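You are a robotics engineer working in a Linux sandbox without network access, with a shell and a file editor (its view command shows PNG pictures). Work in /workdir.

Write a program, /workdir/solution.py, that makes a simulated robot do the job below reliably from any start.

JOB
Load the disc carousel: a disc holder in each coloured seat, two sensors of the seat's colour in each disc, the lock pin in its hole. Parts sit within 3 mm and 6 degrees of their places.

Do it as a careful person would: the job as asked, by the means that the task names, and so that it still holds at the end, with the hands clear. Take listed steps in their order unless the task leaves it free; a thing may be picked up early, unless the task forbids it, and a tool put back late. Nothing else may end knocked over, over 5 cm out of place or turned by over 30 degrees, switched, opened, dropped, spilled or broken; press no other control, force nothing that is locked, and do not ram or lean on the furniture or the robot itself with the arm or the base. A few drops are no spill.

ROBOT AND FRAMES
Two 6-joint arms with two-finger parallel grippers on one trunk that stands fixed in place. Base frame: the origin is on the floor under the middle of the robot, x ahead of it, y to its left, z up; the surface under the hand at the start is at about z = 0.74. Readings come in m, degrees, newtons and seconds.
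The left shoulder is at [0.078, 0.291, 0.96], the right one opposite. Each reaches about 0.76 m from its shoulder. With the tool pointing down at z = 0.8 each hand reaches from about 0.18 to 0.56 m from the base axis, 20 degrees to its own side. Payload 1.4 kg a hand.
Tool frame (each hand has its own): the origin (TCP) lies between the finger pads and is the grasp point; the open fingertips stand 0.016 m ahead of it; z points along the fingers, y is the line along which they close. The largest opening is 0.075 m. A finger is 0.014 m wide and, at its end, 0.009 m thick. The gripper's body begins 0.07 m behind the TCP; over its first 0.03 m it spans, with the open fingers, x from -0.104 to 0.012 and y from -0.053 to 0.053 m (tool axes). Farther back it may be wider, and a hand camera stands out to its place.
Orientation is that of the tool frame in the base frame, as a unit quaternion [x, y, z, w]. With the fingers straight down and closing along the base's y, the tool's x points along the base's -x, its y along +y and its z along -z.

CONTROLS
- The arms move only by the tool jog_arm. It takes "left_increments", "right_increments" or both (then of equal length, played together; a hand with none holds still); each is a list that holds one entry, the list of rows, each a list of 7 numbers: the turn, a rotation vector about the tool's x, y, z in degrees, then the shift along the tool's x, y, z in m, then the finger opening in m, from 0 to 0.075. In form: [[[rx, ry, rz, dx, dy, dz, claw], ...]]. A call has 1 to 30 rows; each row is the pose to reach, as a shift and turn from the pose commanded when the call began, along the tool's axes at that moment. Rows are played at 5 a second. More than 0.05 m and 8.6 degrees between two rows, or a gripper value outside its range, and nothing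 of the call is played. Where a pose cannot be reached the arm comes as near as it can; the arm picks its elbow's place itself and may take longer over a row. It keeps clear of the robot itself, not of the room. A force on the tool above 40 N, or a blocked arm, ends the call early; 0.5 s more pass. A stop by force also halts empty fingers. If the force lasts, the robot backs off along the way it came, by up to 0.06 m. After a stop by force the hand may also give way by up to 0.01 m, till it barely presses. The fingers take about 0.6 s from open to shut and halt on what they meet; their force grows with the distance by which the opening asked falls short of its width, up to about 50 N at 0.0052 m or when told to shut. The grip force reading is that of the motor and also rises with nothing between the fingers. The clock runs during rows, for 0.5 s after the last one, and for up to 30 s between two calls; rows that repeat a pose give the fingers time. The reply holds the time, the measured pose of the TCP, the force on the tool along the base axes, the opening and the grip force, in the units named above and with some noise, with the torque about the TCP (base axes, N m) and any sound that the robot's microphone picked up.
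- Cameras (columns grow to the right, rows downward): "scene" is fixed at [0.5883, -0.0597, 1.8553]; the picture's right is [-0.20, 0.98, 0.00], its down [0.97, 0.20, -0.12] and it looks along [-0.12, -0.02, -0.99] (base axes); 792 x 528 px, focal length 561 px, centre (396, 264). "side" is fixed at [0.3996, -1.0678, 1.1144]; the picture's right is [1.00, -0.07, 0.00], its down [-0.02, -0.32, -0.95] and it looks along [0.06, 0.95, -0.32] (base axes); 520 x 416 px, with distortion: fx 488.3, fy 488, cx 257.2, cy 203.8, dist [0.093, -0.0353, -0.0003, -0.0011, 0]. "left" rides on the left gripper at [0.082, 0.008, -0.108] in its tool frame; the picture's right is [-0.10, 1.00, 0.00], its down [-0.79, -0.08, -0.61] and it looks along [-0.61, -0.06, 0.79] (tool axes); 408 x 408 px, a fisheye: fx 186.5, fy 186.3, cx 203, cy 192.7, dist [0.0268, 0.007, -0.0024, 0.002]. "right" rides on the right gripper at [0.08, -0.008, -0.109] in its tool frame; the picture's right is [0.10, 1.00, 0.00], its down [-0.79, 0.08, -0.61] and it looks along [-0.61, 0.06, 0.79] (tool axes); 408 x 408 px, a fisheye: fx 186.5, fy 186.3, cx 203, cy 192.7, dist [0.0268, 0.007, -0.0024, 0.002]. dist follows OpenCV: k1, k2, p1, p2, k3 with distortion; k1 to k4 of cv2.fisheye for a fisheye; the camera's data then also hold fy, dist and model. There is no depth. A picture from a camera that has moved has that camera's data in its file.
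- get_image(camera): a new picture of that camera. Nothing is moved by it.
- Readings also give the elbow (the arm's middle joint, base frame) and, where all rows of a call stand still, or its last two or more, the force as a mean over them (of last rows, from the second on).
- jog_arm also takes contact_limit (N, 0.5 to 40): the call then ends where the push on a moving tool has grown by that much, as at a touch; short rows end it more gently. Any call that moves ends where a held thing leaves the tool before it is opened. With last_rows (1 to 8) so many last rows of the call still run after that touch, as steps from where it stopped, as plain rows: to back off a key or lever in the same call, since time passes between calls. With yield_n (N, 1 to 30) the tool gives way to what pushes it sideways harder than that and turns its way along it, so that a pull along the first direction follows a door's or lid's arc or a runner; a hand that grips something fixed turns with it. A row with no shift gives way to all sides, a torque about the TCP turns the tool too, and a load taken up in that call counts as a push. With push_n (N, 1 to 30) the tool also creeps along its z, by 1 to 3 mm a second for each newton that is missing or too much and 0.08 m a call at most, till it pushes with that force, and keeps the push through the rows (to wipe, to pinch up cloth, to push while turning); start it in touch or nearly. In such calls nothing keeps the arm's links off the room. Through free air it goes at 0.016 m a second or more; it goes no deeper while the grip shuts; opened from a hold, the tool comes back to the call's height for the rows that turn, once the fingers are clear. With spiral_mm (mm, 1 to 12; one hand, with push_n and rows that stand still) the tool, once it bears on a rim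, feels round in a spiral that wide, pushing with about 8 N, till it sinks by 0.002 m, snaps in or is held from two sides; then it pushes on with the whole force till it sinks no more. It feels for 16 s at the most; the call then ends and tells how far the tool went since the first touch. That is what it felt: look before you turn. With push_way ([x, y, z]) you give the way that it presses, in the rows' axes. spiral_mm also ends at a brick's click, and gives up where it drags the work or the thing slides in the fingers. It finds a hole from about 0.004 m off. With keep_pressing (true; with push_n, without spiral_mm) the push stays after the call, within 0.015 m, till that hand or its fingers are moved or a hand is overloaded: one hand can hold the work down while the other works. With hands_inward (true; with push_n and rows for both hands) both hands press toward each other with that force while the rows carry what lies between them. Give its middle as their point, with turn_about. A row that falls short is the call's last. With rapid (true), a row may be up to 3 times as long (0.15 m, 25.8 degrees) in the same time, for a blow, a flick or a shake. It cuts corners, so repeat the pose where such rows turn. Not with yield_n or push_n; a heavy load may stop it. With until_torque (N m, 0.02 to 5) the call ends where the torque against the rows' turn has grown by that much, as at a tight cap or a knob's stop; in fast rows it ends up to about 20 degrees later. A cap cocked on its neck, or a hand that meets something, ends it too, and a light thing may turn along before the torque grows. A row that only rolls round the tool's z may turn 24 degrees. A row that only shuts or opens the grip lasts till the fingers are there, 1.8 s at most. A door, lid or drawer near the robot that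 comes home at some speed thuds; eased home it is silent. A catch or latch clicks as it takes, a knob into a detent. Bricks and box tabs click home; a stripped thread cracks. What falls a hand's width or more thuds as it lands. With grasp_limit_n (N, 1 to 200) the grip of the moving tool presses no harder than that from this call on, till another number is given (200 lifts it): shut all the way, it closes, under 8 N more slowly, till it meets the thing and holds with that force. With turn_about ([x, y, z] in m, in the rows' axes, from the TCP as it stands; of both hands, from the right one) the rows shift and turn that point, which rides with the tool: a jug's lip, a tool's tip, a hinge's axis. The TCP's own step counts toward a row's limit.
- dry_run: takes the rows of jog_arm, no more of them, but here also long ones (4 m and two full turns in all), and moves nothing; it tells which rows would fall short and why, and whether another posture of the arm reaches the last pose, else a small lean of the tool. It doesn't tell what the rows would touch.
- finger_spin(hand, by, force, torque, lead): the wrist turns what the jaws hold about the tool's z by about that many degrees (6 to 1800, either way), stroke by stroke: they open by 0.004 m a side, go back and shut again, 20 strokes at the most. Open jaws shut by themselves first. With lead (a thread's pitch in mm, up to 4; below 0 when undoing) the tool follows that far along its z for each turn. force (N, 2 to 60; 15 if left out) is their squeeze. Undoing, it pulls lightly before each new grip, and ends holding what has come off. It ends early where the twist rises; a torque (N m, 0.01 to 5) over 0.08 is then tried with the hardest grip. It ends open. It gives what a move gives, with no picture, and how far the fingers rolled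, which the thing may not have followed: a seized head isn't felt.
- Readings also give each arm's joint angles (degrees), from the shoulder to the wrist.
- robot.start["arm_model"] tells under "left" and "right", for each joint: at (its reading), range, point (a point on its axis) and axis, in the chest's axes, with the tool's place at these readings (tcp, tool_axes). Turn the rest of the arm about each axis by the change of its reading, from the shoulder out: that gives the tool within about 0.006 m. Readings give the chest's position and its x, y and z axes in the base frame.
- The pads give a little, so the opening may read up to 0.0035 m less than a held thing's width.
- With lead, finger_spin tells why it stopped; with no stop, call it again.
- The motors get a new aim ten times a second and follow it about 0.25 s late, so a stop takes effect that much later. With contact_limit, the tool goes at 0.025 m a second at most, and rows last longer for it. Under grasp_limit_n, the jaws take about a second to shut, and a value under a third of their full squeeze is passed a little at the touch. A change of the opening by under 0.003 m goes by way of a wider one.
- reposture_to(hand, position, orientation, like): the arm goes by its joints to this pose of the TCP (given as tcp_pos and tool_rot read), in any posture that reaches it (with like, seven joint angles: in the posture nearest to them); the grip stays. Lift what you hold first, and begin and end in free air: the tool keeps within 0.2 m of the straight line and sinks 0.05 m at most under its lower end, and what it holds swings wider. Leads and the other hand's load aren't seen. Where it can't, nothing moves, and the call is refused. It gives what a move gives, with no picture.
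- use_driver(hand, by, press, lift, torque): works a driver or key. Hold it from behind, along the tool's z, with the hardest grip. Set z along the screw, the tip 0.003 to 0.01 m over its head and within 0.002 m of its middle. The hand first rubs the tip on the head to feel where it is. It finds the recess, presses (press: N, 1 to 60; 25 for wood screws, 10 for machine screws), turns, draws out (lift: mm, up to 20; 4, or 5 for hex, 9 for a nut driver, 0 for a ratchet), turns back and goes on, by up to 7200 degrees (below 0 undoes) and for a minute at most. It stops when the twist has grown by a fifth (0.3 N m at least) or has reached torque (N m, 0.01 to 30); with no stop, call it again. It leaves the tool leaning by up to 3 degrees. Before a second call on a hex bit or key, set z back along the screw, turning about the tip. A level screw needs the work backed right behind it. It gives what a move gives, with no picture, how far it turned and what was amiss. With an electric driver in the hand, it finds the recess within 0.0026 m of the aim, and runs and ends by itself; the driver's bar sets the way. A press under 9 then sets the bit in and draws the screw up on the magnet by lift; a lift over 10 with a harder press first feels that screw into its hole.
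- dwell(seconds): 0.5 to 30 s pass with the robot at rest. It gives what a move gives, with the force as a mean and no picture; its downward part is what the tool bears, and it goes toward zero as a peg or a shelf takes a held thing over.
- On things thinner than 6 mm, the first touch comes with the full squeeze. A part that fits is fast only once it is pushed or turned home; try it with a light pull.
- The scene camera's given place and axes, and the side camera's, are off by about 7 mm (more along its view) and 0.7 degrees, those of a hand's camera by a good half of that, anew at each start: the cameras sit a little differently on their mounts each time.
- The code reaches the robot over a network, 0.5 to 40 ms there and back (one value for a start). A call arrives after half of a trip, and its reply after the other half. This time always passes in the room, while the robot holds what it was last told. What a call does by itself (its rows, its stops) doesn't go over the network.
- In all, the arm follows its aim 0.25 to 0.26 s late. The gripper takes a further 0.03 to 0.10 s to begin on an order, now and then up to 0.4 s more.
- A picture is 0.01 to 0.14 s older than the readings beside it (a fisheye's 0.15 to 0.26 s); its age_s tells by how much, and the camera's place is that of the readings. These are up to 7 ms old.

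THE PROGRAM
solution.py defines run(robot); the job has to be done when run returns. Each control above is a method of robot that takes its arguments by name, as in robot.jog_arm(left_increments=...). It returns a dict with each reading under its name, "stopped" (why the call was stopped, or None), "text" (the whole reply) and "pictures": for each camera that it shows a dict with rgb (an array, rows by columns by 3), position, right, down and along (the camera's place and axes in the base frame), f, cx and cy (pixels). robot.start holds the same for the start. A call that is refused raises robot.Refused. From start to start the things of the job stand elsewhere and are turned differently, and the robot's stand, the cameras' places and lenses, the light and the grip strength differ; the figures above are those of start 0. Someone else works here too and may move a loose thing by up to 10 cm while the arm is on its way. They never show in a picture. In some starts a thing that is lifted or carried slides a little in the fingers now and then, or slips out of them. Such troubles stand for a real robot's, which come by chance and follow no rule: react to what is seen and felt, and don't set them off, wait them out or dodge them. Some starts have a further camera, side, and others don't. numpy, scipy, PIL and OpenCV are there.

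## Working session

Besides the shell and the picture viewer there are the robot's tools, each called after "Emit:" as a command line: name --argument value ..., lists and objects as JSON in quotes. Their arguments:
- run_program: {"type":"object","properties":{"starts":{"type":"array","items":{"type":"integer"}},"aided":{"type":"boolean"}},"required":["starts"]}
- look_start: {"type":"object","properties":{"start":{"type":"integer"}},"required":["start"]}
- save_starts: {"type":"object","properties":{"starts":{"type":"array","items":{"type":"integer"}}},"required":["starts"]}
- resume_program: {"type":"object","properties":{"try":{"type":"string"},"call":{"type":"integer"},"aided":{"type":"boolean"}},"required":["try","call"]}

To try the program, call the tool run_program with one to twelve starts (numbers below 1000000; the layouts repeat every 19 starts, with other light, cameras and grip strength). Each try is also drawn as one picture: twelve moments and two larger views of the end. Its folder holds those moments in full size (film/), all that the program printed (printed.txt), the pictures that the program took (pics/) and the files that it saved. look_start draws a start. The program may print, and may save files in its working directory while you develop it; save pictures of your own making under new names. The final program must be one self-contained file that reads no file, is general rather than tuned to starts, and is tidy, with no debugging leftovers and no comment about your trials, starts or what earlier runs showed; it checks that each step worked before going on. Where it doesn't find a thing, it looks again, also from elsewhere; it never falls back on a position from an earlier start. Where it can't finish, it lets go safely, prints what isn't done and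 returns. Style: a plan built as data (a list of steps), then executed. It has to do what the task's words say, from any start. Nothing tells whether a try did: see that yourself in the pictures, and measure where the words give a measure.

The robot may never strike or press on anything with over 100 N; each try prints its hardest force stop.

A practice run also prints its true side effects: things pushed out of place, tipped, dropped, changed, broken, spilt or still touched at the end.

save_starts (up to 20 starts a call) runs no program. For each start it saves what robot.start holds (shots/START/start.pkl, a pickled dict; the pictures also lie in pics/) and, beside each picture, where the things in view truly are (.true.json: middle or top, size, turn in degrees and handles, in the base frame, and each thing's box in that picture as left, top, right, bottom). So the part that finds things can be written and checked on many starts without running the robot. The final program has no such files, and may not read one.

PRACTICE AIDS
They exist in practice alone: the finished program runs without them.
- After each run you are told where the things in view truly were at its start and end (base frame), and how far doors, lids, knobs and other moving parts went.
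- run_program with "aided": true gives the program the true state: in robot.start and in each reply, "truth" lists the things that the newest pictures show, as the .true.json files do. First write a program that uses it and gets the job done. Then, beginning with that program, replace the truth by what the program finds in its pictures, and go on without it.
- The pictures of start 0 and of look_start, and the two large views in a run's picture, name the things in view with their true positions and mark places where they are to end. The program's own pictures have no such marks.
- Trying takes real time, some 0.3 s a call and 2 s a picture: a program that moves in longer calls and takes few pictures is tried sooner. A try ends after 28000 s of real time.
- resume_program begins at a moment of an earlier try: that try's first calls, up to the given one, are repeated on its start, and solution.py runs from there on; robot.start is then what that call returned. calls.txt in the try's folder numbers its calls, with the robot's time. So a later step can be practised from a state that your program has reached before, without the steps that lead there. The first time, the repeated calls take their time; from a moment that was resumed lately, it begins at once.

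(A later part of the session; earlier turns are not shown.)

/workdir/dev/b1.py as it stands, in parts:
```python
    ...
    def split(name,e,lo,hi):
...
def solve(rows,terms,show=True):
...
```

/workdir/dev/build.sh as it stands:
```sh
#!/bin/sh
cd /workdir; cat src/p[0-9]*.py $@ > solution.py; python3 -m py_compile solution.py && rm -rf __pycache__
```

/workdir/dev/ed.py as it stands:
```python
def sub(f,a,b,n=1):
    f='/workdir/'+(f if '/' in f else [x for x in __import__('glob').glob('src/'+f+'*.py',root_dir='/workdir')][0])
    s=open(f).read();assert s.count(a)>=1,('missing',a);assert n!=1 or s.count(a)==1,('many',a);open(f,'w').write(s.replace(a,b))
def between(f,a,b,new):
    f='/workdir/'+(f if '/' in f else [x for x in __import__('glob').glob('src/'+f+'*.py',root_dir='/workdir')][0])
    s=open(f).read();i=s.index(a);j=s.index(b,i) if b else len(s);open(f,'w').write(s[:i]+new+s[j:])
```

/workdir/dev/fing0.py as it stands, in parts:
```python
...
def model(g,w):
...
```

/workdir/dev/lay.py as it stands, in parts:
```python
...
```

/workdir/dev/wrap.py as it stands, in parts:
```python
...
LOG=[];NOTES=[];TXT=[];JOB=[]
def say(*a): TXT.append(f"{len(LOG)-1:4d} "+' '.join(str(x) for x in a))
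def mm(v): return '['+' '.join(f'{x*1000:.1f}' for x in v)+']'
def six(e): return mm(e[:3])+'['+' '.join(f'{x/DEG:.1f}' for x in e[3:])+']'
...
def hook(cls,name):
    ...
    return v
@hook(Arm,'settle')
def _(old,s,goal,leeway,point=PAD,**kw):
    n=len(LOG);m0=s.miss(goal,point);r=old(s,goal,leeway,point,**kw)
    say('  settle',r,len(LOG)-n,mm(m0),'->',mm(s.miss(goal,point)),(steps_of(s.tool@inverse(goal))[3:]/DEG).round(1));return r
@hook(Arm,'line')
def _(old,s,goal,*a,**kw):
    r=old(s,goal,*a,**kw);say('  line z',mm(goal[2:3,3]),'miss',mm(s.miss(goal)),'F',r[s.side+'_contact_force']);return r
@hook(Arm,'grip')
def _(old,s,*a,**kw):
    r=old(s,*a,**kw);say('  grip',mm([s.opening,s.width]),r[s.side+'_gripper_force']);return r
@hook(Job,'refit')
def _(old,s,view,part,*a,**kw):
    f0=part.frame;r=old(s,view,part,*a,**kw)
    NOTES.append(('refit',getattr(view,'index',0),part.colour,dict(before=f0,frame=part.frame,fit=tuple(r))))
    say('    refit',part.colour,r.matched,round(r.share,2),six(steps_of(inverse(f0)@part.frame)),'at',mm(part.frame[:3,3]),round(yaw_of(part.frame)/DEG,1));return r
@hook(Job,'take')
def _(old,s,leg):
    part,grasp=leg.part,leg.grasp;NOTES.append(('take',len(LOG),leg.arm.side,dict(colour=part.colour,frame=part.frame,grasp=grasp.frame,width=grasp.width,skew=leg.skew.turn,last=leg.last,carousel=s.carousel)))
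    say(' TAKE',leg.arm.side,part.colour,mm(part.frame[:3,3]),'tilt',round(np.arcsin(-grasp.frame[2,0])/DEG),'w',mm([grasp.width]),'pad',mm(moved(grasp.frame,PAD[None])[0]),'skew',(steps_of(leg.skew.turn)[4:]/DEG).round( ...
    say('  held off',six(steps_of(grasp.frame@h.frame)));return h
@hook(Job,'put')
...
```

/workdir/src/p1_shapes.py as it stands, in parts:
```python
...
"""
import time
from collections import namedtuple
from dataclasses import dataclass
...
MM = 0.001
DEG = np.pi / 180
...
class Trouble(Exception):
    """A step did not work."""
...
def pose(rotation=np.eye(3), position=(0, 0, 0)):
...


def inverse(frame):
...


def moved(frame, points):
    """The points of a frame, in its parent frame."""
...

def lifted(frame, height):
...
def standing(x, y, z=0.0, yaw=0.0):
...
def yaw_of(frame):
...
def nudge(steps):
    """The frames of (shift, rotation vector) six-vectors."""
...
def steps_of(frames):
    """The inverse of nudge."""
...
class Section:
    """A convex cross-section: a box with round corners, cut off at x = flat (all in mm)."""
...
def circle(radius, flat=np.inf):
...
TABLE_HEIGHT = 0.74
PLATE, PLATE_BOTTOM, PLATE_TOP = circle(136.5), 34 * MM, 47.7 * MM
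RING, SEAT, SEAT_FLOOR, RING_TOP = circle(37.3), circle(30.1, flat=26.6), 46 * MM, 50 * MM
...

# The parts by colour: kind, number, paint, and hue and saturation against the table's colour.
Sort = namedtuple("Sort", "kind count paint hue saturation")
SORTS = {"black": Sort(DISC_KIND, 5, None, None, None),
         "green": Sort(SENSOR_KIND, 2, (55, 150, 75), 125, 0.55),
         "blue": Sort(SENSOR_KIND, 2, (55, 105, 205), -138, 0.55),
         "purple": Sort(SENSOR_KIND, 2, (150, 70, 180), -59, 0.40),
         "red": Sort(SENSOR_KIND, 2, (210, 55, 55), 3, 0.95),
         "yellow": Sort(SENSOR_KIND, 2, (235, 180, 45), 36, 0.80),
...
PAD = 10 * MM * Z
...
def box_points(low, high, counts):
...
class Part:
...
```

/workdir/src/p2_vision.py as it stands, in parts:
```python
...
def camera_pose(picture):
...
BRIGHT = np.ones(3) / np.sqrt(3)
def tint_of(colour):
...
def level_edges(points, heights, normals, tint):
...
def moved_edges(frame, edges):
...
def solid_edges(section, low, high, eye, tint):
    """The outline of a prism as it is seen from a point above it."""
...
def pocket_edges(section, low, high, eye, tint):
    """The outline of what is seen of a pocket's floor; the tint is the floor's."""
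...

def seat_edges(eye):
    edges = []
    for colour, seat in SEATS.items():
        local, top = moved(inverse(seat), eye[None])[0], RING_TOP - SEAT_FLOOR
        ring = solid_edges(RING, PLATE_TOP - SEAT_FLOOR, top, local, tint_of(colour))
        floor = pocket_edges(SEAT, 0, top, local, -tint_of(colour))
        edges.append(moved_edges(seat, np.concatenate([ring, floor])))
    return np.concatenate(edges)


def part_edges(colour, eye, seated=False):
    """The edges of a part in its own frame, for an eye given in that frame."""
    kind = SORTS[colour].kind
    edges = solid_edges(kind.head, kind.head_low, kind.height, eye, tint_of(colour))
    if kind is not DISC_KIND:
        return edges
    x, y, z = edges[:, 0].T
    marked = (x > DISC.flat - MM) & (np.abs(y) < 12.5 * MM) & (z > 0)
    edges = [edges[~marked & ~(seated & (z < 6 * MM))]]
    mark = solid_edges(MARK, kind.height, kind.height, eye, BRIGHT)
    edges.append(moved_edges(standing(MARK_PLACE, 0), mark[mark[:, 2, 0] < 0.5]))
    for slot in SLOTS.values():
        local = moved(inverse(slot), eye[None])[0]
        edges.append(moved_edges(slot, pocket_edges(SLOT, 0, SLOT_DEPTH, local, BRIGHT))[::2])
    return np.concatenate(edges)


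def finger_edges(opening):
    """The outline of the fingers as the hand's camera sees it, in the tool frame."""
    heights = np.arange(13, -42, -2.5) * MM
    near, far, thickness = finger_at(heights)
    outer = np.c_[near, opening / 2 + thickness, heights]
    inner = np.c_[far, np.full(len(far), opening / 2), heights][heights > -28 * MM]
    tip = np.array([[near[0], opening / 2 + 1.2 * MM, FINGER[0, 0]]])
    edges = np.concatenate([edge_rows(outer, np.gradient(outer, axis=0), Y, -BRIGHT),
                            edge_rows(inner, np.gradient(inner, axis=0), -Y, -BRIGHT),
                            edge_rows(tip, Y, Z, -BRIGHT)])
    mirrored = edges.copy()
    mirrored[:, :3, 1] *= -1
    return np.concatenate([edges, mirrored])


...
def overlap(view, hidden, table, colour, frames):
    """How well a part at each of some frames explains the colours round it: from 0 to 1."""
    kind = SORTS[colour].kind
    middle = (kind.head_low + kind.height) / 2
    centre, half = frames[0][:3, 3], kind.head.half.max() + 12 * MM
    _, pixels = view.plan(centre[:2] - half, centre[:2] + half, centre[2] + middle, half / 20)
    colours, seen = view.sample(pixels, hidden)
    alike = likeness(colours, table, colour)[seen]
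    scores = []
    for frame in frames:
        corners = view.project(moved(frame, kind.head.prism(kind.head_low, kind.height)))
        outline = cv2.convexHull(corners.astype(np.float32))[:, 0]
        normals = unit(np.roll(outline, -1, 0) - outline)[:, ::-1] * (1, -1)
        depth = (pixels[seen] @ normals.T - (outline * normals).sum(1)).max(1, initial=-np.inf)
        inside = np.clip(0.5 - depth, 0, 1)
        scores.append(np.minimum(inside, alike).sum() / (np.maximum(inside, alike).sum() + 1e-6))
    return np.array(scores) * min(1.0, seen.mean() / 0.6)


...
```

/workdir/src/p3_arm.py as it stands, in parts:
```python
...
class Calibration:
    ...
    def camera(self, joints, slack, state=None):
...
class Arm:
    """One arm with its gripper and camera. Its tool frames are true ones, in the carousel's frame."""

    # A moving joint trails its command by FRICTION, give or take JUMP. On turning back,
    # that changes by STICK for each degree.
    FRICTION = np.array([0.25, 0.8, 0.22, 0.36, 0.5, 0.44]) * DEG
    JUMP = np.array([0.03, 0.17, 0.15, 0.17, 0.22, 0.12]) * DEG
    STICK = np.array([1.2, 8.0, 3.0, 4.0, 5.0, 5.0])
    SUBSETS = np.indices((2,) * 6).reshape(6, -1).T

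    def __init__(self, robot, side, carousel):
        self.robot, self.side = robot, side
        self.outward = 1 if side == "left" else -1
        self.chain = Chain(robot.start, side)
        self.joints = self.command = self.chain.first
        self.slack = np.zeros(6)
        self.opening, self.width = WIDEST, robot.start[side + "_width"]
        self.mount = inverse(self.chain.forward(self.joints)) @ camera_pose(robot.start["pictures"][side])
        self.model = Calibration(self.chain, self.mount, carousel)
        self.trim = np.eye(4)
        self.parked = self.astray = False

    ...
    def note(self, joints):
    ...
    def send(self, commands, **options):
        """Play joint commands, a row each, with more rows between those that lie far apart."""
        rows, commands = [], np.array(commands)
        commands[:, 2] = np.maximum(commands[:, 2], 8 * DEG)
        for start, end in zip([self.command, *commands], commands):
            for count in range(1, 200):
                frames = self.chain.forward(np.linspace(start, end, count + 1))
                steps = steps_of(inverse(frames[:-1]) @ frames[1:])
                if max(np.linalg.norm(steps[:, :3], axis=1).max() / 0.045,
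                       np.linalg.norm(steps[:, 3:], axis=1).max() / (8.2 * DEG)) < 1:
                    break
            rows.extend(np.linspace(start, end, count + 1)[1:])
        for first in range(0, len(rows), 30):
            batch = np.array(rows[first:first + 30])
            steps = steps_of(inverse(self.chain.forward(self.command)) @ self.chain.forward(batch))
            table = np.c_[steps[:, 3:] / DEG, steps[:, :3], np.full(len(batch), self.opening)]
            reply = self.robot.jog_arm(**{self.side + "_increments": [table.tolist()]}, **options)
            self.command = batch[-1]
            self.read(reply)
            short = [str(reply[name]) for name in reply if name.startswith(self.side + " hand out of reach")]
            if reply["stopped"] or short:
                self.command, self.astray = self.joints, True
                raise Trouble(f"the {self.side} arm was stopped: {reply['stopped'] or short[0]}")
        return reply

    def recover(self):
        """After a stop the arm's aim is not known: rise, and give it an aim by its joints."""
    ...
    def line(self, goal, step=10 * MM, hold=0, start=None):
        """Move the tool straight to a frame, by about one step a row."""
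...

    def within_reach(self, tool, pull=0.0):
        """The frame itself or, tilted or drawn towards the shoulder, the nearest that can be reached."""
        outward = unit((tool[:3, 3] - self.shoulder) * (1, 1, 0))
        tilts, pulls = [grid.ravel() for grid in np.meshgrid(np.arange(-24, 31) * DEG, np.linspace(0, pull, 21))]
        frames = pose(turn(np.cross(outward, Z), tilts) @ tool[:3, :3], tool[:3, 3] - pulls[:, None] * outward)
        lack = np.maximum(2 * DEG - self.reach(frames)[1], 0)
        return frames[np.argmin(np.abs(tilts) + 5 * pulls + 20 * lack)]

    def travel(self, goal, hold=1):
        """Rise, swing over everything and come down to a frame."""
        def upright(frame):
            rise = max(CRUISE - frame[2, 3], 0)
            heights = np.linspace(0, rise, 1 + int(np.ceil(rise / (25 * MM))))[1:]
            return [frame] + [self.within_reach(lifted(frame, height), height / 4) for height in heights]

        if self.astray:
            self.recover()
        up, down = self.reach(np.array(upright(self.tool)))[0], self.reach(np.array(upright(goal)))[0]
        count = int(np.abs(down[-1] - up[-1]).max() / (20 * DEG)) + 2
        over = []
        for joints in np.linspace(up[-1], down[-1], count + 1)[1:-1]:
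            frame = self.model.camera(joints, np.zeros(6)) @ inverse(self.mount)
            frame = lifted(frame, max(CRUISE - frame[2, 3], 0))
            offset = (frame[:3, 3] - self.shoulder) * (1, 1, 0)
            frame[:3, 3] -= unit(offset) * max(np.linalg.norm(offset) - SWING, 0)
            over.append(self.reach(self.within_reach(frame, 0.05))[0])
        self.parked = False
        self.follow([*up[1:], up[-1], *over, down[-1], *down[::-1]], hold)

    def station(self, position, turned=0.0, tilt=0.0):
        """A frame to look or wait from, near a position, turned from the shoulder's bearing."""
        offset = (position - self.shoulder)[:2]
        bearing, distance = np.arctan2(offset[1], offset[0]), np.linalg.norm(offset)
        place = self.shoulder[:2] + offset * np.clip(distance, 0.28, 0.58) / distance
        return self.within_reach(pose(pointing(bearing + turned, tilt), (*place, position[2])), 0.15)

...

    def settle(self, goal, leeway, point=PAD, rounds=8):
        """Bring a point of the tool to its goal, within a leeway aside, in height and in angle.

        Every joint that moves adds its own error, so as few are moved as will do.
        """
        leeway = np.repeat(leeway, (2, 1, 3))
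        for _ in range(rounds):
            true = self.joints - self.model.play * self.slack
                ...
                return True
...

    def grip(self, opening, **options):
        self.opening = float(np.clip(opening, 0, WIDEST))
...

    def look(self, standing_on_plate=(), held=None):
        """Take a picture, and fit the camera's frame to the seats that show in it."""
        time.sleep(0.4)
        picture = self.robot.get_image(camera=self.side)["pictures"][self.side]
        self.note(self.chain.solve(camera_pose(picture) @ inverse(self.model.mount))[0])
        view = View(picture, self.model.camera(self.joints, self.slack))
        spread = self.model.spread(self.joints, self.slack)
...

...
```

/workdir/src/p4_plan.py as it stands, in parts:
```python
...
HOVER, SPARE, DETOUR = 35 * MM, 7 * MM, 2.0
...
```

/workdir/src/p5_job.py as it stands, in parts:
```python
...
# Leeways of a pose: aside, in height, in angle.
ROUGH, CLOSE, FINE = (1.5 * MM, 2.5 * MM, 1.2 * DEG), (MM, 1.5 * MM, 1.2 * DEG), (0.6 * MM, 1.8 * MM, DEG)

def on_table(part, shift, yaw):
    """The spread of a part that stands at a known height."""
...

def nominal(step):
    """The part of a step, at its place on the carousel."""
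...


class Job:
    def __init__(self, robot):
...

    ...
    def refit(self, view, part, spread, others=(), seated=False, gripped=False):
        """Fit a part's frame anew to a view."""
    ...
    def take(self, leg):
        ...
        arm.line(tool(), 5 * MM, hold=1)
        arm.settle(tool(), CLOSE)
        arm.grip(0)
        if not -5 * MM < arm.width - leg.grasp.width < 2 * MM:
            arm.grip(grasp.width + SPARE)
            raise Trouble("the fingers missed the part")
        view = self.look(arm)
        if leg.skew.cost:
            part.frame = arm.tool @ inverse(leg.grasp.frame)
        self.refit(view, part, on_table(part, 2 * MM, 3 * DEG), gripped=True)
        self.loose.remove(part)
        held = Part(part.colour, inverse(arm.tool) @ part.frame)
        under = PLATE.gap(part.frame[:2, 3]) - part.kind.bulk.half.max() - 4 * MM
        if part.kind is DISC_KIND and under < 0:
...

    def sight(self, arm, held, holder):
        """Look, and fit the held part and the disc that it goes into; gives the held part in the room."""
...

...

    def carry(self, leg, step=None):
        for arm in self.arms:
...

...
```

```bash
cd /workdir; ls runs runs/012_start3; for r in 3 4 5 6; do tail -2 runs/012_start$r/printed.txt; grep -c "TAKE" runs/012_start$r/log.txt; done; grep -h "TAKE" runs/012_start*/log.txt | grep -v black | awk '{print $3,$4,$8,$9,$10,$11,$15,$16,$17,$18,$19,$20,$21,$22,$23}' | head -50; cat dev/e9.py
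```

```text
runs:
002_start0
003_start0
004_start0
005_start0
005_start12
005_start16
006_start0
006_start16
007_start0
007_start16
008_start0
009_start0
010_start0
011_start1
011_start2
012_start3
012_start4
012_start5
012_start6
013_start3
014_start16
014_start4

runs/012_start3:
calls.txt
film
film.png
log.pkl
log.txt
pics
printed.txt
solution.py
not home
real 1293 in calls 1153 calls 827
17
not home
real 1437 in calls 1288 calls 945
16
not home
real 1537 in calls 1381 calls 1028
17
not home
real 1425 in calls 1285 calls 948
17
right green tilt 0 w [11.0] 26.0] skew [0. 0.] cost 0.1 last True 
right green tilt -24 w [11.0] 26.0] skew [0. 0.] cost 1.5 last True 
right blue tilt 0 w [11.0] 26.0] skew [0. 0.] cost 0.1 last True 
right blue tilt -8 w [11.0] 26.0] skew [0. 0.] cost 2.1 last True 
right purple tilt 0 w [11.0] 26.0] skew [0. 0.] cost 0.1 last True 
right purple tilt 8 w [25.0] 32.0] skew [0. 0.] cost 1.4 last True 
right red tilt 0 w [11.0] 26.0] skew [0. 0.] cost 0.1 last True 
right red tilt -16 w [11.0] 26.0] skew [0. 0.] cost 1.0 last True 
right yellow tilt 0 w [11.0] 26.0] skew [0. 0.] cost 0.1 last True 
right yellow tilt 0 w [25.0] 32.0] skew [0. 0.] cost 1.0 last True 
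right orange tilt 0 w [22.0] 37.0] skew [0. 0.] cost 3.0 last True 
right green tilt 0 w [11.0] 26.0] skew [0. 0.] cost 0.1 last True 
right green tilt 0 w [11.0] 26.0] skew [0. 0.] cost 1.0 last True 
right blue tilt 0 w [11.0] 26.0] skew [0. 0.] cost 0.1 last True 
right blue tilt 0 w [11.0] 26.0] skew [0. 0.] cost 0.9 last True 
right purple tilt 0 w [11.0] 26.0] skew [0. 0.] cost 0.1 last True 
right purple tilt 0 w [11.0] 26.0] skew [0. 0.] cost 0.9 last True 
right red tilt 0 w [11.0] 26.0] skew [0. 0.] cost 0.1 last True 
right red tilt 8 w [11.0] 26.0] skew [0. 0.] cost 0.9 last True 
right yellow tilt 0 w [11.0] 33.0] skew [12. 0.] cost 7.0 last True 
right orange tilt 0 w [22.0] 37.0] skew [0. 0.] cost 3.0 last True 
right green tilt 8 w [11.0] 26.0] skew [0. 0.] cost 0.2 last True 
right green tilt -16 w [11.0] 26.0] skew [0. 0.] cost 2.1 last True 
right blue tilt 0 w [11.0] 26.0] skew [0. 0.] cost 0.1 last True 
right blue tilt 0 w [11.0] 26.0] skew [0. 0.] cost 0.9 last True 
right purple tilt 0 w [11.0] 26.0] skew [0. 0.] cost 0.1 last True 
right purple tilt -16 w [11.0] 26.0] skew [0. 0.] cost 1.5 last True 
right red tilt 8 w [11.0] 26.0] skew [0. 0.] cost 0.6 last True 
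right red tilt -16 w [11.0] 26.0] skew [0. 0.] cost 1.2 last True 
right yellow tilt 0 w [11.0] 26.0] skew [0. 0.] cost 0.2 last True 
right yellow tilt 28 w [11.0] 26.0] skew [0. 0.] cost 1.7 last True 
right orange tilt 0 w [22.0] 37.0] skew [0. 0.] cost 3.1 last True 
right green tilt 0 w [11.0] 26.0] skew [0. 0.] cost 0.1 last True 
right green tilt -8 w [11.0] 26.0] skew [0. 0.] cost 0.9 last True 
right blue tilt 0 w [11.0] 26.0] skew [0. 0.] cost 0.1 last True 
right blue tilt -8 w [11.0] 26.0] skew [0. 0.] cost 2.7 last True 
right purple tilt 0 w [11.0] 26.0] skew [0. 0.] cost 0.2 last True 
right purple tilt 8 w [11.0] 26.0] skew [0. 0.] cost 0.2 last True 
right red tilt -16 w [11.0] 26.0] skew [0. 0.] cost 0.9 last True 
right red tilt 8 w [25.0] 32.0] skew [0. 0.] cost 2.5 last True 
right yellow tilt 0 w [11.0] 26.0] skew [0. 0.] cost 0.1 last True 
right yellow tilt -8 w [11.0] 26.0] skew [0. 0.] cost 0.8 last True 
right orange tilt 0 w [22.0] 37.0] skew [0. 0.] cost 3.0 last True 


import pickle
def run(robot):
    view,C=locate_carousel(robot.start["pictures"]["scene"]);rng=np.random.default_rng(int(C[0,3]*1e5));out=[]
    arms=[Arm(robot,s,C) for s in('left','right')]
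    for arm in arms: arm.park()
    for arm,dist in ((arms[1],0.36),(arms[0],0.47),(arms[1],0.53)):
        arm.travel(pose(pointing(0.5*arm.outward,0),arm.shoulder*(1,1,0)+(dist*np.cos(0.1),-dist*np.sin(0.1)*arm.outward,0.13)) if dist<0.5 else arm.station(arm.shoulder*(1,1,0)+(0.40,-0.35,0.13)))
        home=arm.joints;arm.send([arm.joints])
        for n in range(110):
            q0,c0=arm.joints,arm.command
            use=rng.random(6)<0.55;sg=np.where(np.abs(q0-home)>0.8*DEG,np.sign(home-q0),rng.choice([-1,1],6))
            hold=int(rng.choice([1,2]));amp=use*sg*(Arm.FRICTION*rng.uniform(0.8,1.6,6)+rng.uniform(0,0.7,6)*DEG*np.array([.6,1,1,1,1,1]))*(1.25 if hold==1 else 1)
            end=q0+use*sg*np.maximum(np.abs(amp)-1.5*Arm.FRICTION,0)
            arm.send([q0+amp]*hold+[end]);q1=arm.joints
            if n%10==0: arm.read(robot.dwell(seconds=1.0))
            out.append(dict(side=arm.side,dist=dist,q0=q0,c0=c0,amp=amp,hold=hold,end=end,q1=q1,q2=arm.joints))
        arm.park()
    pickle.dump(out,open('e9.pkl','wb'))
```

```bash
cd /workdir; cat dev/b1.py; grep -n "PLATE_TOP\|SEAT_FLOOR\|RING_TOP\|head_low\|\.height" src/*.py | cut -c1-60 | awk -F: '{print $1":"$2}' | tr '\n' ' '
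```

```text
# joint fit of dimensions: collects linearised edge misses
from a1 import *
import scipy.sparse as sp, scipy.sparse.linalg as spl
DZ=0.002
def classes(colour,eye,seated):
    k=SORTS[colour].kind;out=[]
    def split(name,e,lo,hi):
        z=e[:,0,2];out.extend([(name+'.low',e[z<=lo+1e-6]),(name+'.top',e[z>=hi-1e-6]),(name+'.side',e[(z>lo+1e-6)&(z<hi-1e-6)])])
    e=solid_edges(k.head,k.head_low,k.height,eye,tint_of(colour))
    if k is not DISC_KIND: split(k.name[:3],e,k.head_low,k.height);return out
    x,y,z=e[:,0].T;e=e[~((x>DISC.flat-MM)&(np.abs(y)<12.5*MM)&(z>0))&~(seated&(z<6*MM))]
    split('sdisc' if seated else 'disc',e,0,k.height)
    m=moved_edges(standing(MARK_PLACE,0),solid_edges(MARK,k.height,k.height,eye,BRIGHT))
    out+=[('mark.in',m[m[:,2,0]<-0.5]),('mark.end',m[np.abs(m[:,2,0])<0.5]),('mark.out',m[m[:,2,0]>0.5])]
    for slot in SLOTS.values():
        e=moved_edges(slot,pocket_edges(SLOT,0,SLOT_DEPTH,moved(inverse(slot),eye[None])[0],BRIGHT));top=e[:,0,2]>k.height-1e-6
        out+=[('slot.top',e[top]),('slot.low',e[~top])]
    return out
def collect(run,every=1):
    LOG,NOTES,V=loadrun(run);C=trueC(NOTES);rows=[];last=None
    for n,(i,v) in enumerate(V.items()):
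        if not v.note['located'] or v.note['fit'][2]<80: continue
        if last is not None and np.linalg.norm(v.frame[:3,3]-last)<0.015: continue
        v.frame=lifted(v.frame,DZ);last=v.frame[:3,3];P=truths(v,C);tool=v.frame@inverse(v.note['mount']);eye=v.frame[:3,3]
        grip=[p for p in P if np.linalg.norm(moved(p.frame,p.kind.grip_height*Z[None])[0]-moved(tool,PAD[None])[0])<0.016 and next(l[2][v.side+'_gripper_force'] for l in LOG[i::-1] if v.side+'_gripper_force' in l[2])>20]
        def add(key,name,F,e,hidden):
            if not len(e): return
            rel=inverse(v.frame)@F;pts,px,nr,_=trace(v,hidden,rel,e,2.5)
            if not len(pts): return
            j=((pts[:,None]-e[None,:,0])**2).sum(-1).argmin(1);out=unit(e[j,2])
            pr=lambda q,G=F,W=v.frame:(v.pixels(moved(inverse(W)@G,q))*nr).sum(-1)
            m0=pr(pts);h=1e-6
            rows.append(dict(view=(run,i),key=(run,)+key if key else None,name=name,side=v.side,miss=(px*nr).sum(-1)-m0,out=out,pts=pts,px=px,nr=nr,
              cam=np.stack([pr(pts,F,v.frame@nudge(h*d))-m0 for d in np.eye(6)],1)/h,
              part=np.stack([pr(pts,F@nudge(h*d))-m0 for d in np.eye(6)],1)/h,dn=(pr(pts+h*out)-m0)/h))
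        hid=v.hidden|cv2.dilate(v.cover([solid_of(p) for p in P if p.frame[2,3]>0.02]),np.ones((3,3)))
        for colour,seat in SEATS.items():
            local=moved(inverse(seat),eye[None])[0]
            e=solid_edges(RING,0.005,0.006,local,tint_of(colour));t=e[:,0,2]>0.0055
            add(None,'ring.top',seat,e[t],hid);add(None,'ring.low',seat,e[~t],hid)
            e=pocket_edges(SEAT,0.004,0.00401,local,-tint_of(colour));t=e[:,0,2]>0.004005
            add(None,'seat.top',seat,e[t],hid);add(None,'seat.low',seat,e[~t],hid)
        for nm,R,sg in (('hole.out',11,-1),('hole.in',7.2,1)):
            c=circle(R);add(None,nm,standing(-0.116,0,0.046),level_edges(c.points,np.zeros(144),c.normals,sg*BRIGHT)[::6],hid)
        for p in P:
            d=np.linalg.norm(p.frame[:3,3]-eye)
            if p in grip or d>0.26: continue
            z=p.frame[2,3];nom=min((0,0.046,0.057,0.022),key=lambda a:abs(a-z))
            if abs(z-nom)>0.0012 or (p.kind is not DISC_KIND and nom>0.03): continue
            p.frame[2,3]=nom
            top=lambda q:np.linalg.norm(moved(q.frame,q.kind.height*Z[None])[0]-eye)
            hid=v.hidden|cv2.dilate(v.cover([solid_of(q) for q in P if q is not p and (top(q)<top(p) or q.frame[2,3]>z+0.005)]+([PLATE.prism(PLATE_BOTTOM,RING_TOP)] if nom==0 and np.hypot(*eye[:2])<np.hypot(*p.frame[:2,3])+0.03 else [])),np.ones((3,3)))
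            for name,e in classes(p.colour,moved(inverse(p.frame),eye[None])[0],nom>0):
                add((p.colour,*np.round(p.frame[:3,3],4),round(yaw_of(p.frame),3)),name,p.frame,e,hid)
    return rows
def solve(rows,terms,show=True):
    idx={};I,J,W,b=[],[],[],[];n=0;prior={}
    def col(k,s): prior[k]=s;return idx.setdefault(k,len(idx))
    for r in rows:
        m=len(r['miss']);ii=np.arange(n,n+m);n+=m;b.append(r['miss'])
        cols=[(('v',r['view'],k),(5*MM if k<3 else DEG),r['cam'][:,k]) for k in range(6)]
        if r['key']: cols+=[(('p',r['key'],k),(0.3*MM if k<3 else 0.3*DEG),r['part'][:,k]) for k in (0,1,5)]
        cols+=[(('g',k),s,w) for k,s,w in terms(r)]
        for k,s,w in cols: I.append(ii);J.append(np.full(m,col(k,s)));W.append(w*s+0*ii)
    A=sp.csr_matrix((np.concatenate(W),(np.concatenate(I),np.concatenate(J))));b=np.concatenate(b);w=1/(1+b**2)/4
    for it in range(5):
        H=(A.T@sp.diags(w)@A+sp.eye(A.shape[1])).tocsc();x=spl.spsolve(H,A.T@(w*b));res=b-A@x;w=1/(0.3**2+res**2)/4
    out={k[1]:x[j]*prior[k] for k,j in idx.items() if k[0]=='g'};n=0;R={}
    for r in rows: r['res']=res[n:n+len(r['miss'])];n+=len(r['miss']);R.setdefault(r['name'],[]).append(r['res'])
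    if show:
        for nm in sorted(R):
            e=np.concatenate(R[nm]);print(f'{nm:10s} n{len(e):6d} mad {np.median(np.abs(e)):.2f}',' '.join(f"{k[1]}={v*(1 if k[1]=='px' else 1000):.2f}" for k,v in out.items() if k[0]==nm))
        print({k:round(v,4) for k,v in out.items() if k[0] not in R})
    return {k:x[j]*prior[k] for k,j in idx.items()}
PX=0.003
def terms(r):
    nm,o=r['name'],r['out'];t=[((nm,'px'),PX,1.0)]
    if 'side' not in nm: t+=[((nm,'z'),(0.01 if nm.endswith('disc.top') else 2)*MM,r['part'][:,2])]
    if nm[:3] in('sen','slo'):
        ax,ay=np.abs(o[:,0])>0.95,np.abs(o[:,1])>0.95
        t+=[((nm,'nx'),MM,r['dn']*ax),((nm,'ny'),MM,r['dn']*ay),((nm,'nc'),MM,r['dn']*~(ax|ay))]
    elif 'disc' in nm or 'seat' in nm:
        fl=o[:,0]>0.999;t+=[((nm,'n'),MM,r['dn']*~fl),((nm,'flat'),MM,r['dn']*fl)]
    else: t+=[((nm,'n'),MM,r['dn'])]
    if nm[:4] in('ring','seat','hole'): t+=[((nm,'x'),MM,r['part'][:,0])]
    if nm[:4]=='slot': t+=[((nm,'x'),MM,r['part'][:,0]),((nm,'apart'),MM,r['part'][:,0]*np.sign(r['pts'][:,0]))]
    d=(r['px']-(203,193))/186;t+=[(('all','f'+r['side']),0.01,(d*r['nr']).sum(1)*186),(('all','u'),0.3,r['nr'][:,0]),(('all','v'),0.3,r['nr'][:,1])]
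    return t
if __name__=='__main__':
    rows=[]
    for run in sys.argv[1:]: rows+=collect(run)
    pickle.dump(rows,open('tmp/rows.pkl','wb'));print(len({r['view'] for r in rows}));solve(rows,terms)
src/p1_shapes.py:118 src/p1_shapes.py:119 src/p1_shapes.py:120 src/p1_shapes.py:129 src/p1_shapes.py:132 src/p1_shapes.py:149 src/p1_shapes.py:209 src/p2_vision.py:62 src/p2_vision.py:116 src/p2_vision.py:117 src/p2_vision.py:126 src/p2_vision.py:132 src/p2_vision.py:236 src/p2_vision.py:283 src/p2_vision.py:290 src/p2_vision.py:334 src/p2_vision.py:346 src/p2_vision.py:369 src/p5_job.py:7 src/p5_job.py:77 src/p5_job.py:118 
```

```bash
cd /workdir; grep -h "TEXT" runs/012_start*/log.txt | cut -c1-260 | sort | uniq | head -12; tail -5 runs/014_start4/printed.txt | cut -c1-400; grep -n "reach\|TROUBLE" runs/012_start6/log.txt | cut -c1-200 | head
```

```text
 563 TEXT {'right hand out of reach, approached as far as the arm can': 'row 2 (row 2: joint 6 at its end (1 is at the shoulder); short by 0.004 m and 1.0 degrees)'}
    return self.send(commands + commands[-1:] * hold, **options)
           ~~~~~~~~~^^^^^^^^^^^^^^^^^^^^^^^^^^^^^^^^^^^^^^^^^^^^
  File "solution.py", line 828, in send
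    raise Trouble(f"the {self.side} arm was stopped: {reply['stopped'] or short[0]}")
<run_path>.Trouble: the right arm was stopped: row 11 (row 11: the arm can't take that pose from this posture; short by 0.011 m and 1.0 degrees)
137: 149 TROUBLE the right arm can't reach
560: 563 TEXT {'right hand out of reach, approached as far as the arm can': 'row 2 (row 2: joint 6 at its end (1 is at the shoulder); short by 0.004 m and 1.0 degrees)'}
561: 563 TROUBLE the right arm was stopped: row 2 (row 2: joint 6 at its end (1 is at the shoulder); short by 0.004 m and 1.0 degrees)
660: 679 TROUBLE no such part can be reached
662: 680 TROUBLE no such part can be reached
664: 681 TROUBLE no such part can be reached
666: 682 TROUBLE no such part can be reached
```

```bash
cd /workdir; cat > tmp/ed1.py <<'EOF'
import sys; sys.path.insert(0,'dev')
from ed import *
sub('p1','import time\n','import re\n')
between('p1','PLATE, PLATE_BOTTOM','# The parts by colour','''PLATE, PLATE_BOTTOM, PLATE_TOP = circle(136.5), 34 * MM, 46 * MM
RING, RING_TOP = circle(37.3), 52 * MM
SEAT, SEAT_DEPTH = circle(29.65, flat=26.35), RING_TOP - PLATE_TOP
SEATS = {colour: standing(0, 0, PLATE_TOP, 72 * DEG * index) @ standing(92 * MM, 0)
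         for index, colour in enumerate(("purple", "red", "yellow", "green", "blue"))}
DISC, DISC_HEIGHT = circle(29, flat=25.3), 20 * MM
MARK, MARK_PLACE = Section(1.63, 11.1), standing(24.07 * MM, 0, 20.3 * MM)
SLOT, SLOT_DEPTH = Section(6.25, 14.75, 4.75), 9 * MM
SLOTS = {"inner": standing(-13 * MM, 0, DISC_HEIGHT - SLOT_DEPTH),
         "outer": standing(13 * MM, 0, DISC_HEIGHT - SLOT_DEPTH)}
LOCK_RING, LOCK_HOLE, LOCK_DEPTH = circle(12.1), circle(8), 24 * MM
LOCK = standing(-116 * MM, 0, PLATE_TOP - LOCK_DEPTH)

# A kind of part: its bulk, the piece of it that is told by colour, and where it is gripped.
Kind = namedtuple("Kind", "name bulk height head head_low head_top grip_height")
DISC_KIND = Kind("disc holder", DISC, DISC_HEIGHT, DISC, 1.5 * MM, DISC_HEIGHT, 16 * MM)
SENSOR_KIND = Kind("sensor", Section(5.5, 14, 3), 36 * MM, Section(5.3, 12.55, 3.5), 21.3 * MM, 36.7 * MM, 26 * MM)
PIN_KIND = Kind("lock pin", circle(11.5), 46 * MM, circle(11.1), 24 * MM, 43.5 * MM, 37 * MM)

''')
between('p2','def seat_edges','def finger_edges','''def seat_edges(eye):
    """The edges of the five coloured rings and of the black ring round the lock's hole."""
    edges = []
    for colour, seat in SEATS.items():
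        local = moved(inverse(seat), eye[None])[0]
        ring = solid_edges(RING, 5 * MM, 6.4 * MM, local, tint_of(colour))
        floor = pocket_edges(SEAT, 3.6 * MM, 5.5 * MM, local, -tint_of(colour))
        edges.append(moved_edges(seat, np.concatenate([ring, floor])))
    for section, tint in ((LOCK_RING, -BRIGHT), (LOCK_HOLE, BRIGHT)):
        heights = np.full(len(section.points), LOCK_DEPTH + 0.3 * MM)
        edges.append(moved_edges(LOCK, level_edges(section.points, heights, section.normals, tint)[::6]))
    return np.concatenate(edges)


def part_edges(colour, eye, seated=False):
    """The edges of a part in its own frame, for an eye given in that frame."""
    kind = SORTS[colour].kind
    edges = solid_edges(kind.head, kind.head_low, kind.head_top, eye, tint_of(colour))
    if kind is not DISC_KIND:
        return edges
    x, y, z = edges[:, 0].T
    marked = (x > DISC.flat - MM) & (np.abs(y) < 12.5 * MM) & (z > kind.head_low)
    edges = [edges[~marked & ~(seated & (z < kind.head_top))]]
    mark = solid_edges(MARK, 0, 0, moved(inverse(MARK_PLACE), eye[None])[0], BRIGHT)
    edges.append(moved_edges(MARK_PLACE, mark[mark[:, 2, 0] < 0.5]))
    for slot in SLOTS.values():
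        local = moved(inverse(slot), eye[None])[0]
        edges.append(moved_edges(slot, pocket_edges(SLOT, 0.3 * MM, SLOT_DEPTH - 0.8 * MM, local, BRIGHT))[::2])
    return np.concatenate(edges)


''')
sub('p2','kind.head_low + kind.height','kind.head_low + kind.head_top',0)
sub('p2','kind.head_low, kind.height','kind.head_low, kind.head_top',0)

# ---- arm
sub('p3','''    STICK = np.array([1.2, 8.0, 3.0, 4.0, 5.0, 5.0])
''','''    STICK = np.array([1.2, 8.0, 3.0, 4.0, 5.0, 5.0])
    # A joint at rest starts to move at about this lead, and a small step errs by STEP_ERROR.
    BREAKAWAY = np.array([0.39, 1.1, 0.52, 0.52, 0.6, 0.5]) * DEG
    STEP_ERROR = np.array([0.06, 0.14, 0.16, 0.12, 0.09, 0.09]) * DEG
''')
sub('p3','''        self.slack = np.zeros(6)
        self.opening''','''        self.slack, self.breakaway = np.zeros(6), np.array([self.BREAKAWAY] * 2)
        self.opening''')
sub('p3','''        rows, commands = [], np.array(commands)
        commands[:, 2] = np.maximum(commands[:, 2], 8 * DEG)
''','''        rows, commands = [], np.clip(commands, *(self.chain.limits + (DEG / 2, -DEG / 2)).T)
        commands[:, 2] = np.maximum(commands[:, 2], 10 * DEG)
''')
between('p3','            short = [str(reply','        return reply\n\n    def recover','''            short = "".join(str(reply[name]) for name in reply if name.startswith(self.side + " hand out of reach"))
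            if reply["stopped"] or str(len(batch)) in re.findall(r"\\d+", short.split("(")[0]):
                self.command, self.astray = self.joints, True
                raise Trouble(f"the {self.side} arm was stopped: {reply['stopped'] or short}")
''')
sub('p3','''    def within_reach(self, tool, pull=0.0):''','''    def within_reach(self, tool, pull=0.0, margin=2 * DEG):''')
sub('p3','''lack = np.maximum(2 * DEG - self.reach''','''lack = np.maximum(margin - self.reach''')
sub('p3','''[self.within_reach(lifted(frame, height), height / 4) for height in heights]''','''[self.within_reach(lifted(frame, height), height / 4, 6 * DEG) for height in heights]''')
sub('p3','''self.within_reach(frame, 0.05))[0])''','''self.within_reach(frame, 0.05, 6 * DEG))[0])''')
sub('p3','''(*place, position[2])), 0.15)''','''(*place, position[2])), 0.15, 6 * DEG)''')
between('p3','    def settle','    def grip','''    def inch(self, steps, rows=1):
        """Turn joints by small steps: a short lead breaks their friction, then all are left at ease."""
        start, way = self.joints, np.sign(steps)
        end = start + steps + self.model.play * (way - self.slack) * np.abs(way)
        lead = way * self.breakaway[(way > 0).astype(int), range(6)]
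        self.send([*(np.linspace(start, end, rows + 1)[1:] + lead), end + lead, end])
        return (end - self.joints) * way

    def slopes(self, goal, point):
        """How far a point of the tool and its axes are from a goal, and how each joint changes that."""
        probes = self.joints - self.model.play * self.slack + np.vstack([np.zeros(6), 1e-5 * np.eye(6)])
        tools = self.trim @ self.model.camera(probes, 0) @ inverse(self.mount)
        misses = np.c_[moved(tools, point[None])[:, 0] - moved(goal, point[None]),
                       steps_of(tools @ inverse(goal))[:, 3:]]
        return misses[0], (misses[1:] - misses[0]) / 1e-5

    def dip(self, drop, point=PAD):
        """Lower a point of the tool by the shoulder alone: its arc is exact, as the other joints stick."""
        self.inch(np.eye(6)[1] * -drop / self.slopes(self.tool, point)[1][1, 2], rows=2)

    def settle(self, goal, leeway, point=PAD, over=0.0, rounds=8):
        """Bring a point of the tool to its goal, within a leeway aside, in height and in angle.

        With over, it stays that high over the goal, at the place from which a dip leads there.
        Every joint that moves adds its own error, so as few are moved as will do.
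        """
        leeway = np.repeat(leeway, (2, 1, 3))
        for _ in range(rounds):
            miss, slopes = self.slopes(goal, point)
            if over:
                arc = slopes[1] / slopes[1, 2] - np.eye(6)[2]
                miss, slopes = miss - miss[2] * arc - over * np.eye(6)[2], slopes - slopes[:, 2:3] * arc
            miss, slopes = miss / leeway, slopes / leeway
            if max(np.linalg.norm(miss[:2]), abs(miss[2]), np.linalg.norm(miss[3:])) < 1:
                return True
            steps = -miss @ np.linalg.pinv(self.SUBSETS[1:, :, None] * slopes)
            steps /= np.maximum(np.abs(steps).max(1, keepdims=True) / (1.5 * DEG), 1)
            errors = (self.STEP_ERROR ** 2 * (steps != 0) + (steps / 6) ** 2) @ (slopes ** 2).sum(1)
            step = steps[(((miss + steps @ slopes) ** 2).sum(1) + errors).argmin()]
            step[np.abs(step) < 1e-6] = 0
            shortfalls = self.inch(step)
            learnt = self.breakaway + np.array([step < 0, step > 0]) * shortfalls / 4
            self.breakaway = np.clip(learnt, 0.6 * self.BREAKAWAY, 1.6 * self.BREAKAWAY)
        return False

''')
sub('p3','''        time.sleep(0.4)
        picture = self.robot.get_image(camera=self.side)["pictures"][self.side]
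        self.note(self.chain.solve(camera_pose(picture) @ inverse(self.model.mount))[0])
''','''        self.send([self.joints] * 2)
        picture = self.robot.get_image(camera=self.side)["pictures"][self.side]
''')
sub('p3',"(self.STEP_ERROR ** 2 * (steps != 0)","(self.STEP_ERROR ** 2 * self.SUBSETS[1:]")
sub('p3','''            step = steps[(((miss + steps @ slopes) ** 2).sum(1) + errors).argmin()]
            step[np.abs(step) < 1e-6] = 0
''','''            step = (steps * self.SUBSETS[1:])[(((miss + steps @ slopes) ** 2).sum(1) + errors).argmin()]
''')

# ---- job
sub('p5','RING_TOP - SEAT_FLOOR','SEAT_DEPTH')
sub('p5','(0.6 * MM, 1.8 * MM, DEG)','(0.45 * MM, 1.5 * MM, DEG)\nPOISE = 3.5 * MM')
sub('p5','class Job:','''class Search:
    """Where a hole may truly be, round where it seems to be, after the tries that missed it."""

    def __init__(self):
        self.places = box_points((-4, -4, 0), (4, 4, 0), (33, 33, 1))
        self.odds = (1 + (self.places ** 2).sum(1) / (1.2 * MM) ** 2) ** -2

    def takes(self, aims):
        """The chance that a try at each aim goes in, for each place of the hole."""
        apart = np.linalg.norm((self.places - aims[..., None, :])[..., :2], axis=-1)
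        return 0.9 / (1 + (apart / (1.1 * MM)) ** 6)

    def aim(self):
        return self.places[(self.takes(self.places) @ self.odds).argmax()]

    def missed(self, aim):
        self.odds = self.odds * (1 - self.takes(aim))


class Job:''')
between('p5','        arm.settle(tool(), CLOSE)','        under = PLATE','''        arm.settle(tool(), CLOSE)
        self.refit(self.look(arm), part, on_table(part, 2 * MM, 3 * DEG))
        held = Part(part.colour, inverse(arm.tool) @ part.frame)
        arm.grip(0)
        if not -5 * MM < arm.width - leg.grasp.width < 2 * MM:
            arm.grip(grasp.width + SPARE)
            raise Trouble("the fingers missed the part")
        held.frame = squared(held.frame, leg.grasp)
        self.sight(arm, held)
        self.loose.remove(part)
''')
sub('p5','def nominal(step)','''def squared(frame, grasp):
    """A part's frame in the tool's once the fingers have shut on it: centred and square between them."""
    pad = pose(position=PAD)
    offset = steps_of(inverse(pad) @ frame @ grasp.frame @ pad)
    return pad @ nudge(offset * (1, 0, 1, 0, 1, 0)) @ inverse(grasp.frame @ pad)


def nominal(step)''')
between('p5','    def sight','    def carry','''    def sight(self, arm, held, holder=None):
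        """Look, and fit the held part and the disc that it goes into; gives the held part in the room."""
        view = self.look(arm, held)
        part = Part(held.colour, arm.tool @ held.frame)
        if part.kind is DISC_KIND:
            self.refit(view, part, (MM, MM, 0.2 * MM, 0.3 * DEG, 0.3 * DEG, 2 * DEG), gripped=True)
            held.frame = inverse(arm.tool) @ part.frame
        if holder:
            self.refit(view, holder, on_table(holder, 0.4 * MM, DEG), [part, *self.fitted.values()], True)
        return part

    def put(self, arm, held, grasp, goal, depth, holder=None):
        """Set a held part into a place of some depth; the goal is in the holder's frame, if any."""
        def place():
            return holder.frame @ goal if holder else goal

        def tool(height, aside=np.zeros(3)):
            return pose(position=aside + height * Z) @ place() @ inverse(held.frame)

        def offset():
            return arm.miss(tool(0), held.frame[:3, 3])

        arm.travel(arm.within_reach(tool(depth + 22 * MM)))
        self.sight(arm, held, holder)
        arm.line(tool(depth + 6 * MM), 5 * MM, hold=1)
        self.sight(arm, held, holder)
        search, ledge = Search(), depth
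        for _ in range(16):
            foot, aim = held.frame[:3, 3], search.aim()
            arm.settle(tool(ledge, aim), FINE if depth else ROUGH, foot, POISE)
            arm.dip(offset()[2] - max(ledge - 5.5 * MM, -2.5 * MM), foot)
            if MM < offset()[2] < ledge - 3 * MM:
                arm.line(lifted(arm.tool, -2.5 * MM - offset()[2]), 4 * MM, hold=1)
            part = self.sight(arm, held, holder)
            if offset()[2] < 2 * MM:
                break
            search.missed(offset())
            ledge = offset()[2] if offset()[2] < depth - 3 * MM else max(offset()[2], depth)
            arm.dip(offset()[2] - ledge - POISE, foot)
        else:
            print("not home")
        arm.grip(grasp.width + SPARE)
        arm.line(arm.within_reach(lifted(arm.tool, HOVER)), 7 * MM, hold=1)
        part.frame = standing(*part.frame[:2, 3], place()[2, 3], yaw_of(part.frame))
        self.refit(self.look(arm), part, on_table(part, 2 * MM, 3 * DEG), self.parts, depth > 0)
        return part

''')
between('dev/wrap.py',"@hook(Arm,'settle')","@hook(Arm,'line')","""@hook(Arm,'settle')
def _(old,s,goal,leeway,point=PAD,over=0.0,**kw):
    def m():
        a,b=s.slopes(goal,point);return a-a[2]*(b[1]/b[1,2]-np.eye(6)[2]) if over else a
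    n=len(LOG);m0=m();r=old(s,goal,leeway,point,over,**kw)
    NOTES.append(('settle',len(LOG),s.side,dict(goal=goal,over=over,n=len(LOG)-n,ok=r,miss=m(),point=point)))
    say('  settle',r,len(LOG)-n,mm(m0[:3]),'->',six(m()));return r
@hook(Arm,'inch')
def _(old,s,steps,**kw):
    q=s.joints;r=old(s,steps,**kw);NOTES.append(('inch',len(LOG),s.side,dict(q0=q,q=s.joints,steps=steps,short=r,breakaway=s.breakaway,dip=bool(kw))));return r
@hook(Arm,'dip')
def _(old,s,drop,point=PAD):
    t=s.tool;old(s,drop,point);say('  dip',mm([drop]),'moved',mm(s.miss(t,point)),'F',LOG[-1][2][s.side+'_contact_force'])
@hook(Search,'missed')
def _(old,s,aim):
    say('  MISSED',mm(aim));old(s,aim)
@hook(Job,'sight')
def _(old,s,arm,held,holder=None):
    p=old(s,arm,held,holder);NOTES.append(('sight',len(LOG),arm.side,dict(colour=held.colour,held=held.frame,tool=arm.tool,holder=holder.frame if holder else None)));return p
""")
EOF
python3 tmp/ed1.py && sh dev/build.sh dev/wrap.py && grep -n "SEAT_FLOOR\|PIN_SHAFT\|time\." src/*.py; cat dev/t2.py | head -40; ls dev/t*.py; head -30 dev/t6.py
```

```text
from lay import *
steps=[('black',SEATS[c],c) for c in SEATS]+[(c,SEATS[c]@SLOTS[k],k) for c in ('green','blue','purple','red','yellow') for k in SLOTS]+[('orange',LOCK,'')]
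FULL=[Part(c,g) for c,g,_ in steps[:-1]]
def desc(l,room,P):
    others=[p for p in P if p is not l.part];T=l.part.frame@skewed(l.grasp,l.skew).frame;G=l.goal@l.grasp.frame
    pad=moved(l.grasp.frame,PAD[None])[0]*1000
    return f"{l.arm.side[0]} t{np.degrees(np.arcsin(-l.grasp.frame[2,0])):.0f} w{l.grasp.width*1000:.0f} sk{(steps_of(l.skew.turn)[4:]/DEG).round() if l.skew.cost else 0} pad{pad[1]:.0f},{pad[2]:.0f} gap {room.clearance(l.arm,T[None],l.grasp.width+SPARE,others)[0]*1000:.0f}/{room.clearance(l.arm,G[None],l.grasp.width+SPARE,others)[0]*1000:.0f} elb {l.arm.reach(T)[0][2]/DEG:.0f}/{l.arm.reach(G)[0][2]/DEG:.0f} c{l.cost:.1f}"+('' if l.last else f" ->{l.goal[:2,3].round(2)}")
def simulate(C,arms,room,P,show=5):
    done=[];bad=0
    for p in P:
        if p.kind is DISC_KIND: continue
        o=[q for q in P if q is not p]
        now,then=room.takes(p,o)[0].min(),room.takes(p,o+FULL)[0].min()
        if then>now+3:
            goal=[g for c,g,_ in steps if c==p.colour][0]
            L=[l for l in room.legs(p,goal,P,-99,FULL) if not l.last]
            if L: l=min(L,key=lambda l:l.cost);print('   early',p.colour,(C@p.frame)[:2,3].round(2),round(now,1),round(then,1),desc(l,room,P));p.frame=l.goal
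    for col,goal,nm in steps:
        for n in range(3):
            L=[l for p in P if p.colour==col and p not in done for l in room.legs(p,goal,P,DETOUR*(1+n))]
            if not L:
                p=[p for p in P if p.colour==col and p not in done][0];bad+=1
                print('   IMPOSSIBLE',col,nm,(C@p.frame)[:2,3].round(3),p.frame[:2,3].round(3),round(yaw_of(p.frame)/DEG),'take',room.takes(p,[q for q in P if q is not p])[0].min());p.frame=goal;done.append(p);break
            l=min(L,key=lambda l:l.cost)
            if l.cost>show or not l.last: print('  ',col,nm,(C@l.part.frame)[:2,3].round(2),desc(l,room,P))
            l.part.frame=l.goal
            if l.last: done.append(l.part);break
    return bad
if __name__=='__main__':
  for s in map(int,sys.argv[1:]):
    t=time.time();C,arms,room,P=layout(s);print('==',s,C[:2,3]);simulate(C,arms,room,P);print('  t',round(time.time()-t,1),flush=True)
dev/t0.py
dev/t1.py
dev/t2.py
dev/t3.py
dev/t4.py
dev/t5.py
dev/t6.py
from t2 import *
import os
L=[layout(s) for s in range(19)]
rng=np.random.default_rng(int(sys.argv[1]));out=[]
pool=[(p.colour,p.frame[:2,3]) for l in L for p in l[3]]
hard=[]
for n in range(int(sys.argv[2])):
    s=rng.integers(19);C,arms,room,P=L[s];col,xy=pool[rng.integers(len(pool))]
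    b=C[:2,3]+xy;d=min(np.linalg.norm(b-(0.078,y)) for y in (0.291,-0.291))
    if b[0]<(0.2 if col=='black' else 0.17) or np.hypot(*b)<0.21 or d>0.62 or xy[0]>np.interp(xy[1],*room.backdrop,left=9,right=9)-(0.04 if col=='black' else 0.02): continue
    p=Part(col,standing(*xy,0,rng.uniform(-3.14,3.14)))
    easy=np.hypot(*xy)>(0.2 if col=='black' else 0.18) and b[0]>0.3 and d<0.5
    c=0 if easy else room.takes(p,[])[0].min()
    out.append(c)
    if not np.isfinite(c): hard.append((s,p));print(s,col,'base',b.round(3),'car',xy.round(3),'r',np.hypot(*xy).round(3),'d',d.round(2),'yaw-radial',round((yaw_of(p.frame)-np.arctan2(xy[1],xy[0]))/DEG)%180)
out=np.array(out);print(len(out),'inf',np.isinf(out).mean(),'>7',(out>7).mean(),'>4',(out>4).mean())
pickle.dump([(s,p.colour,p.frame) for s,p in hard],open(f'tmp/hard{sys.argv[1]}.pkl','wb'))
```

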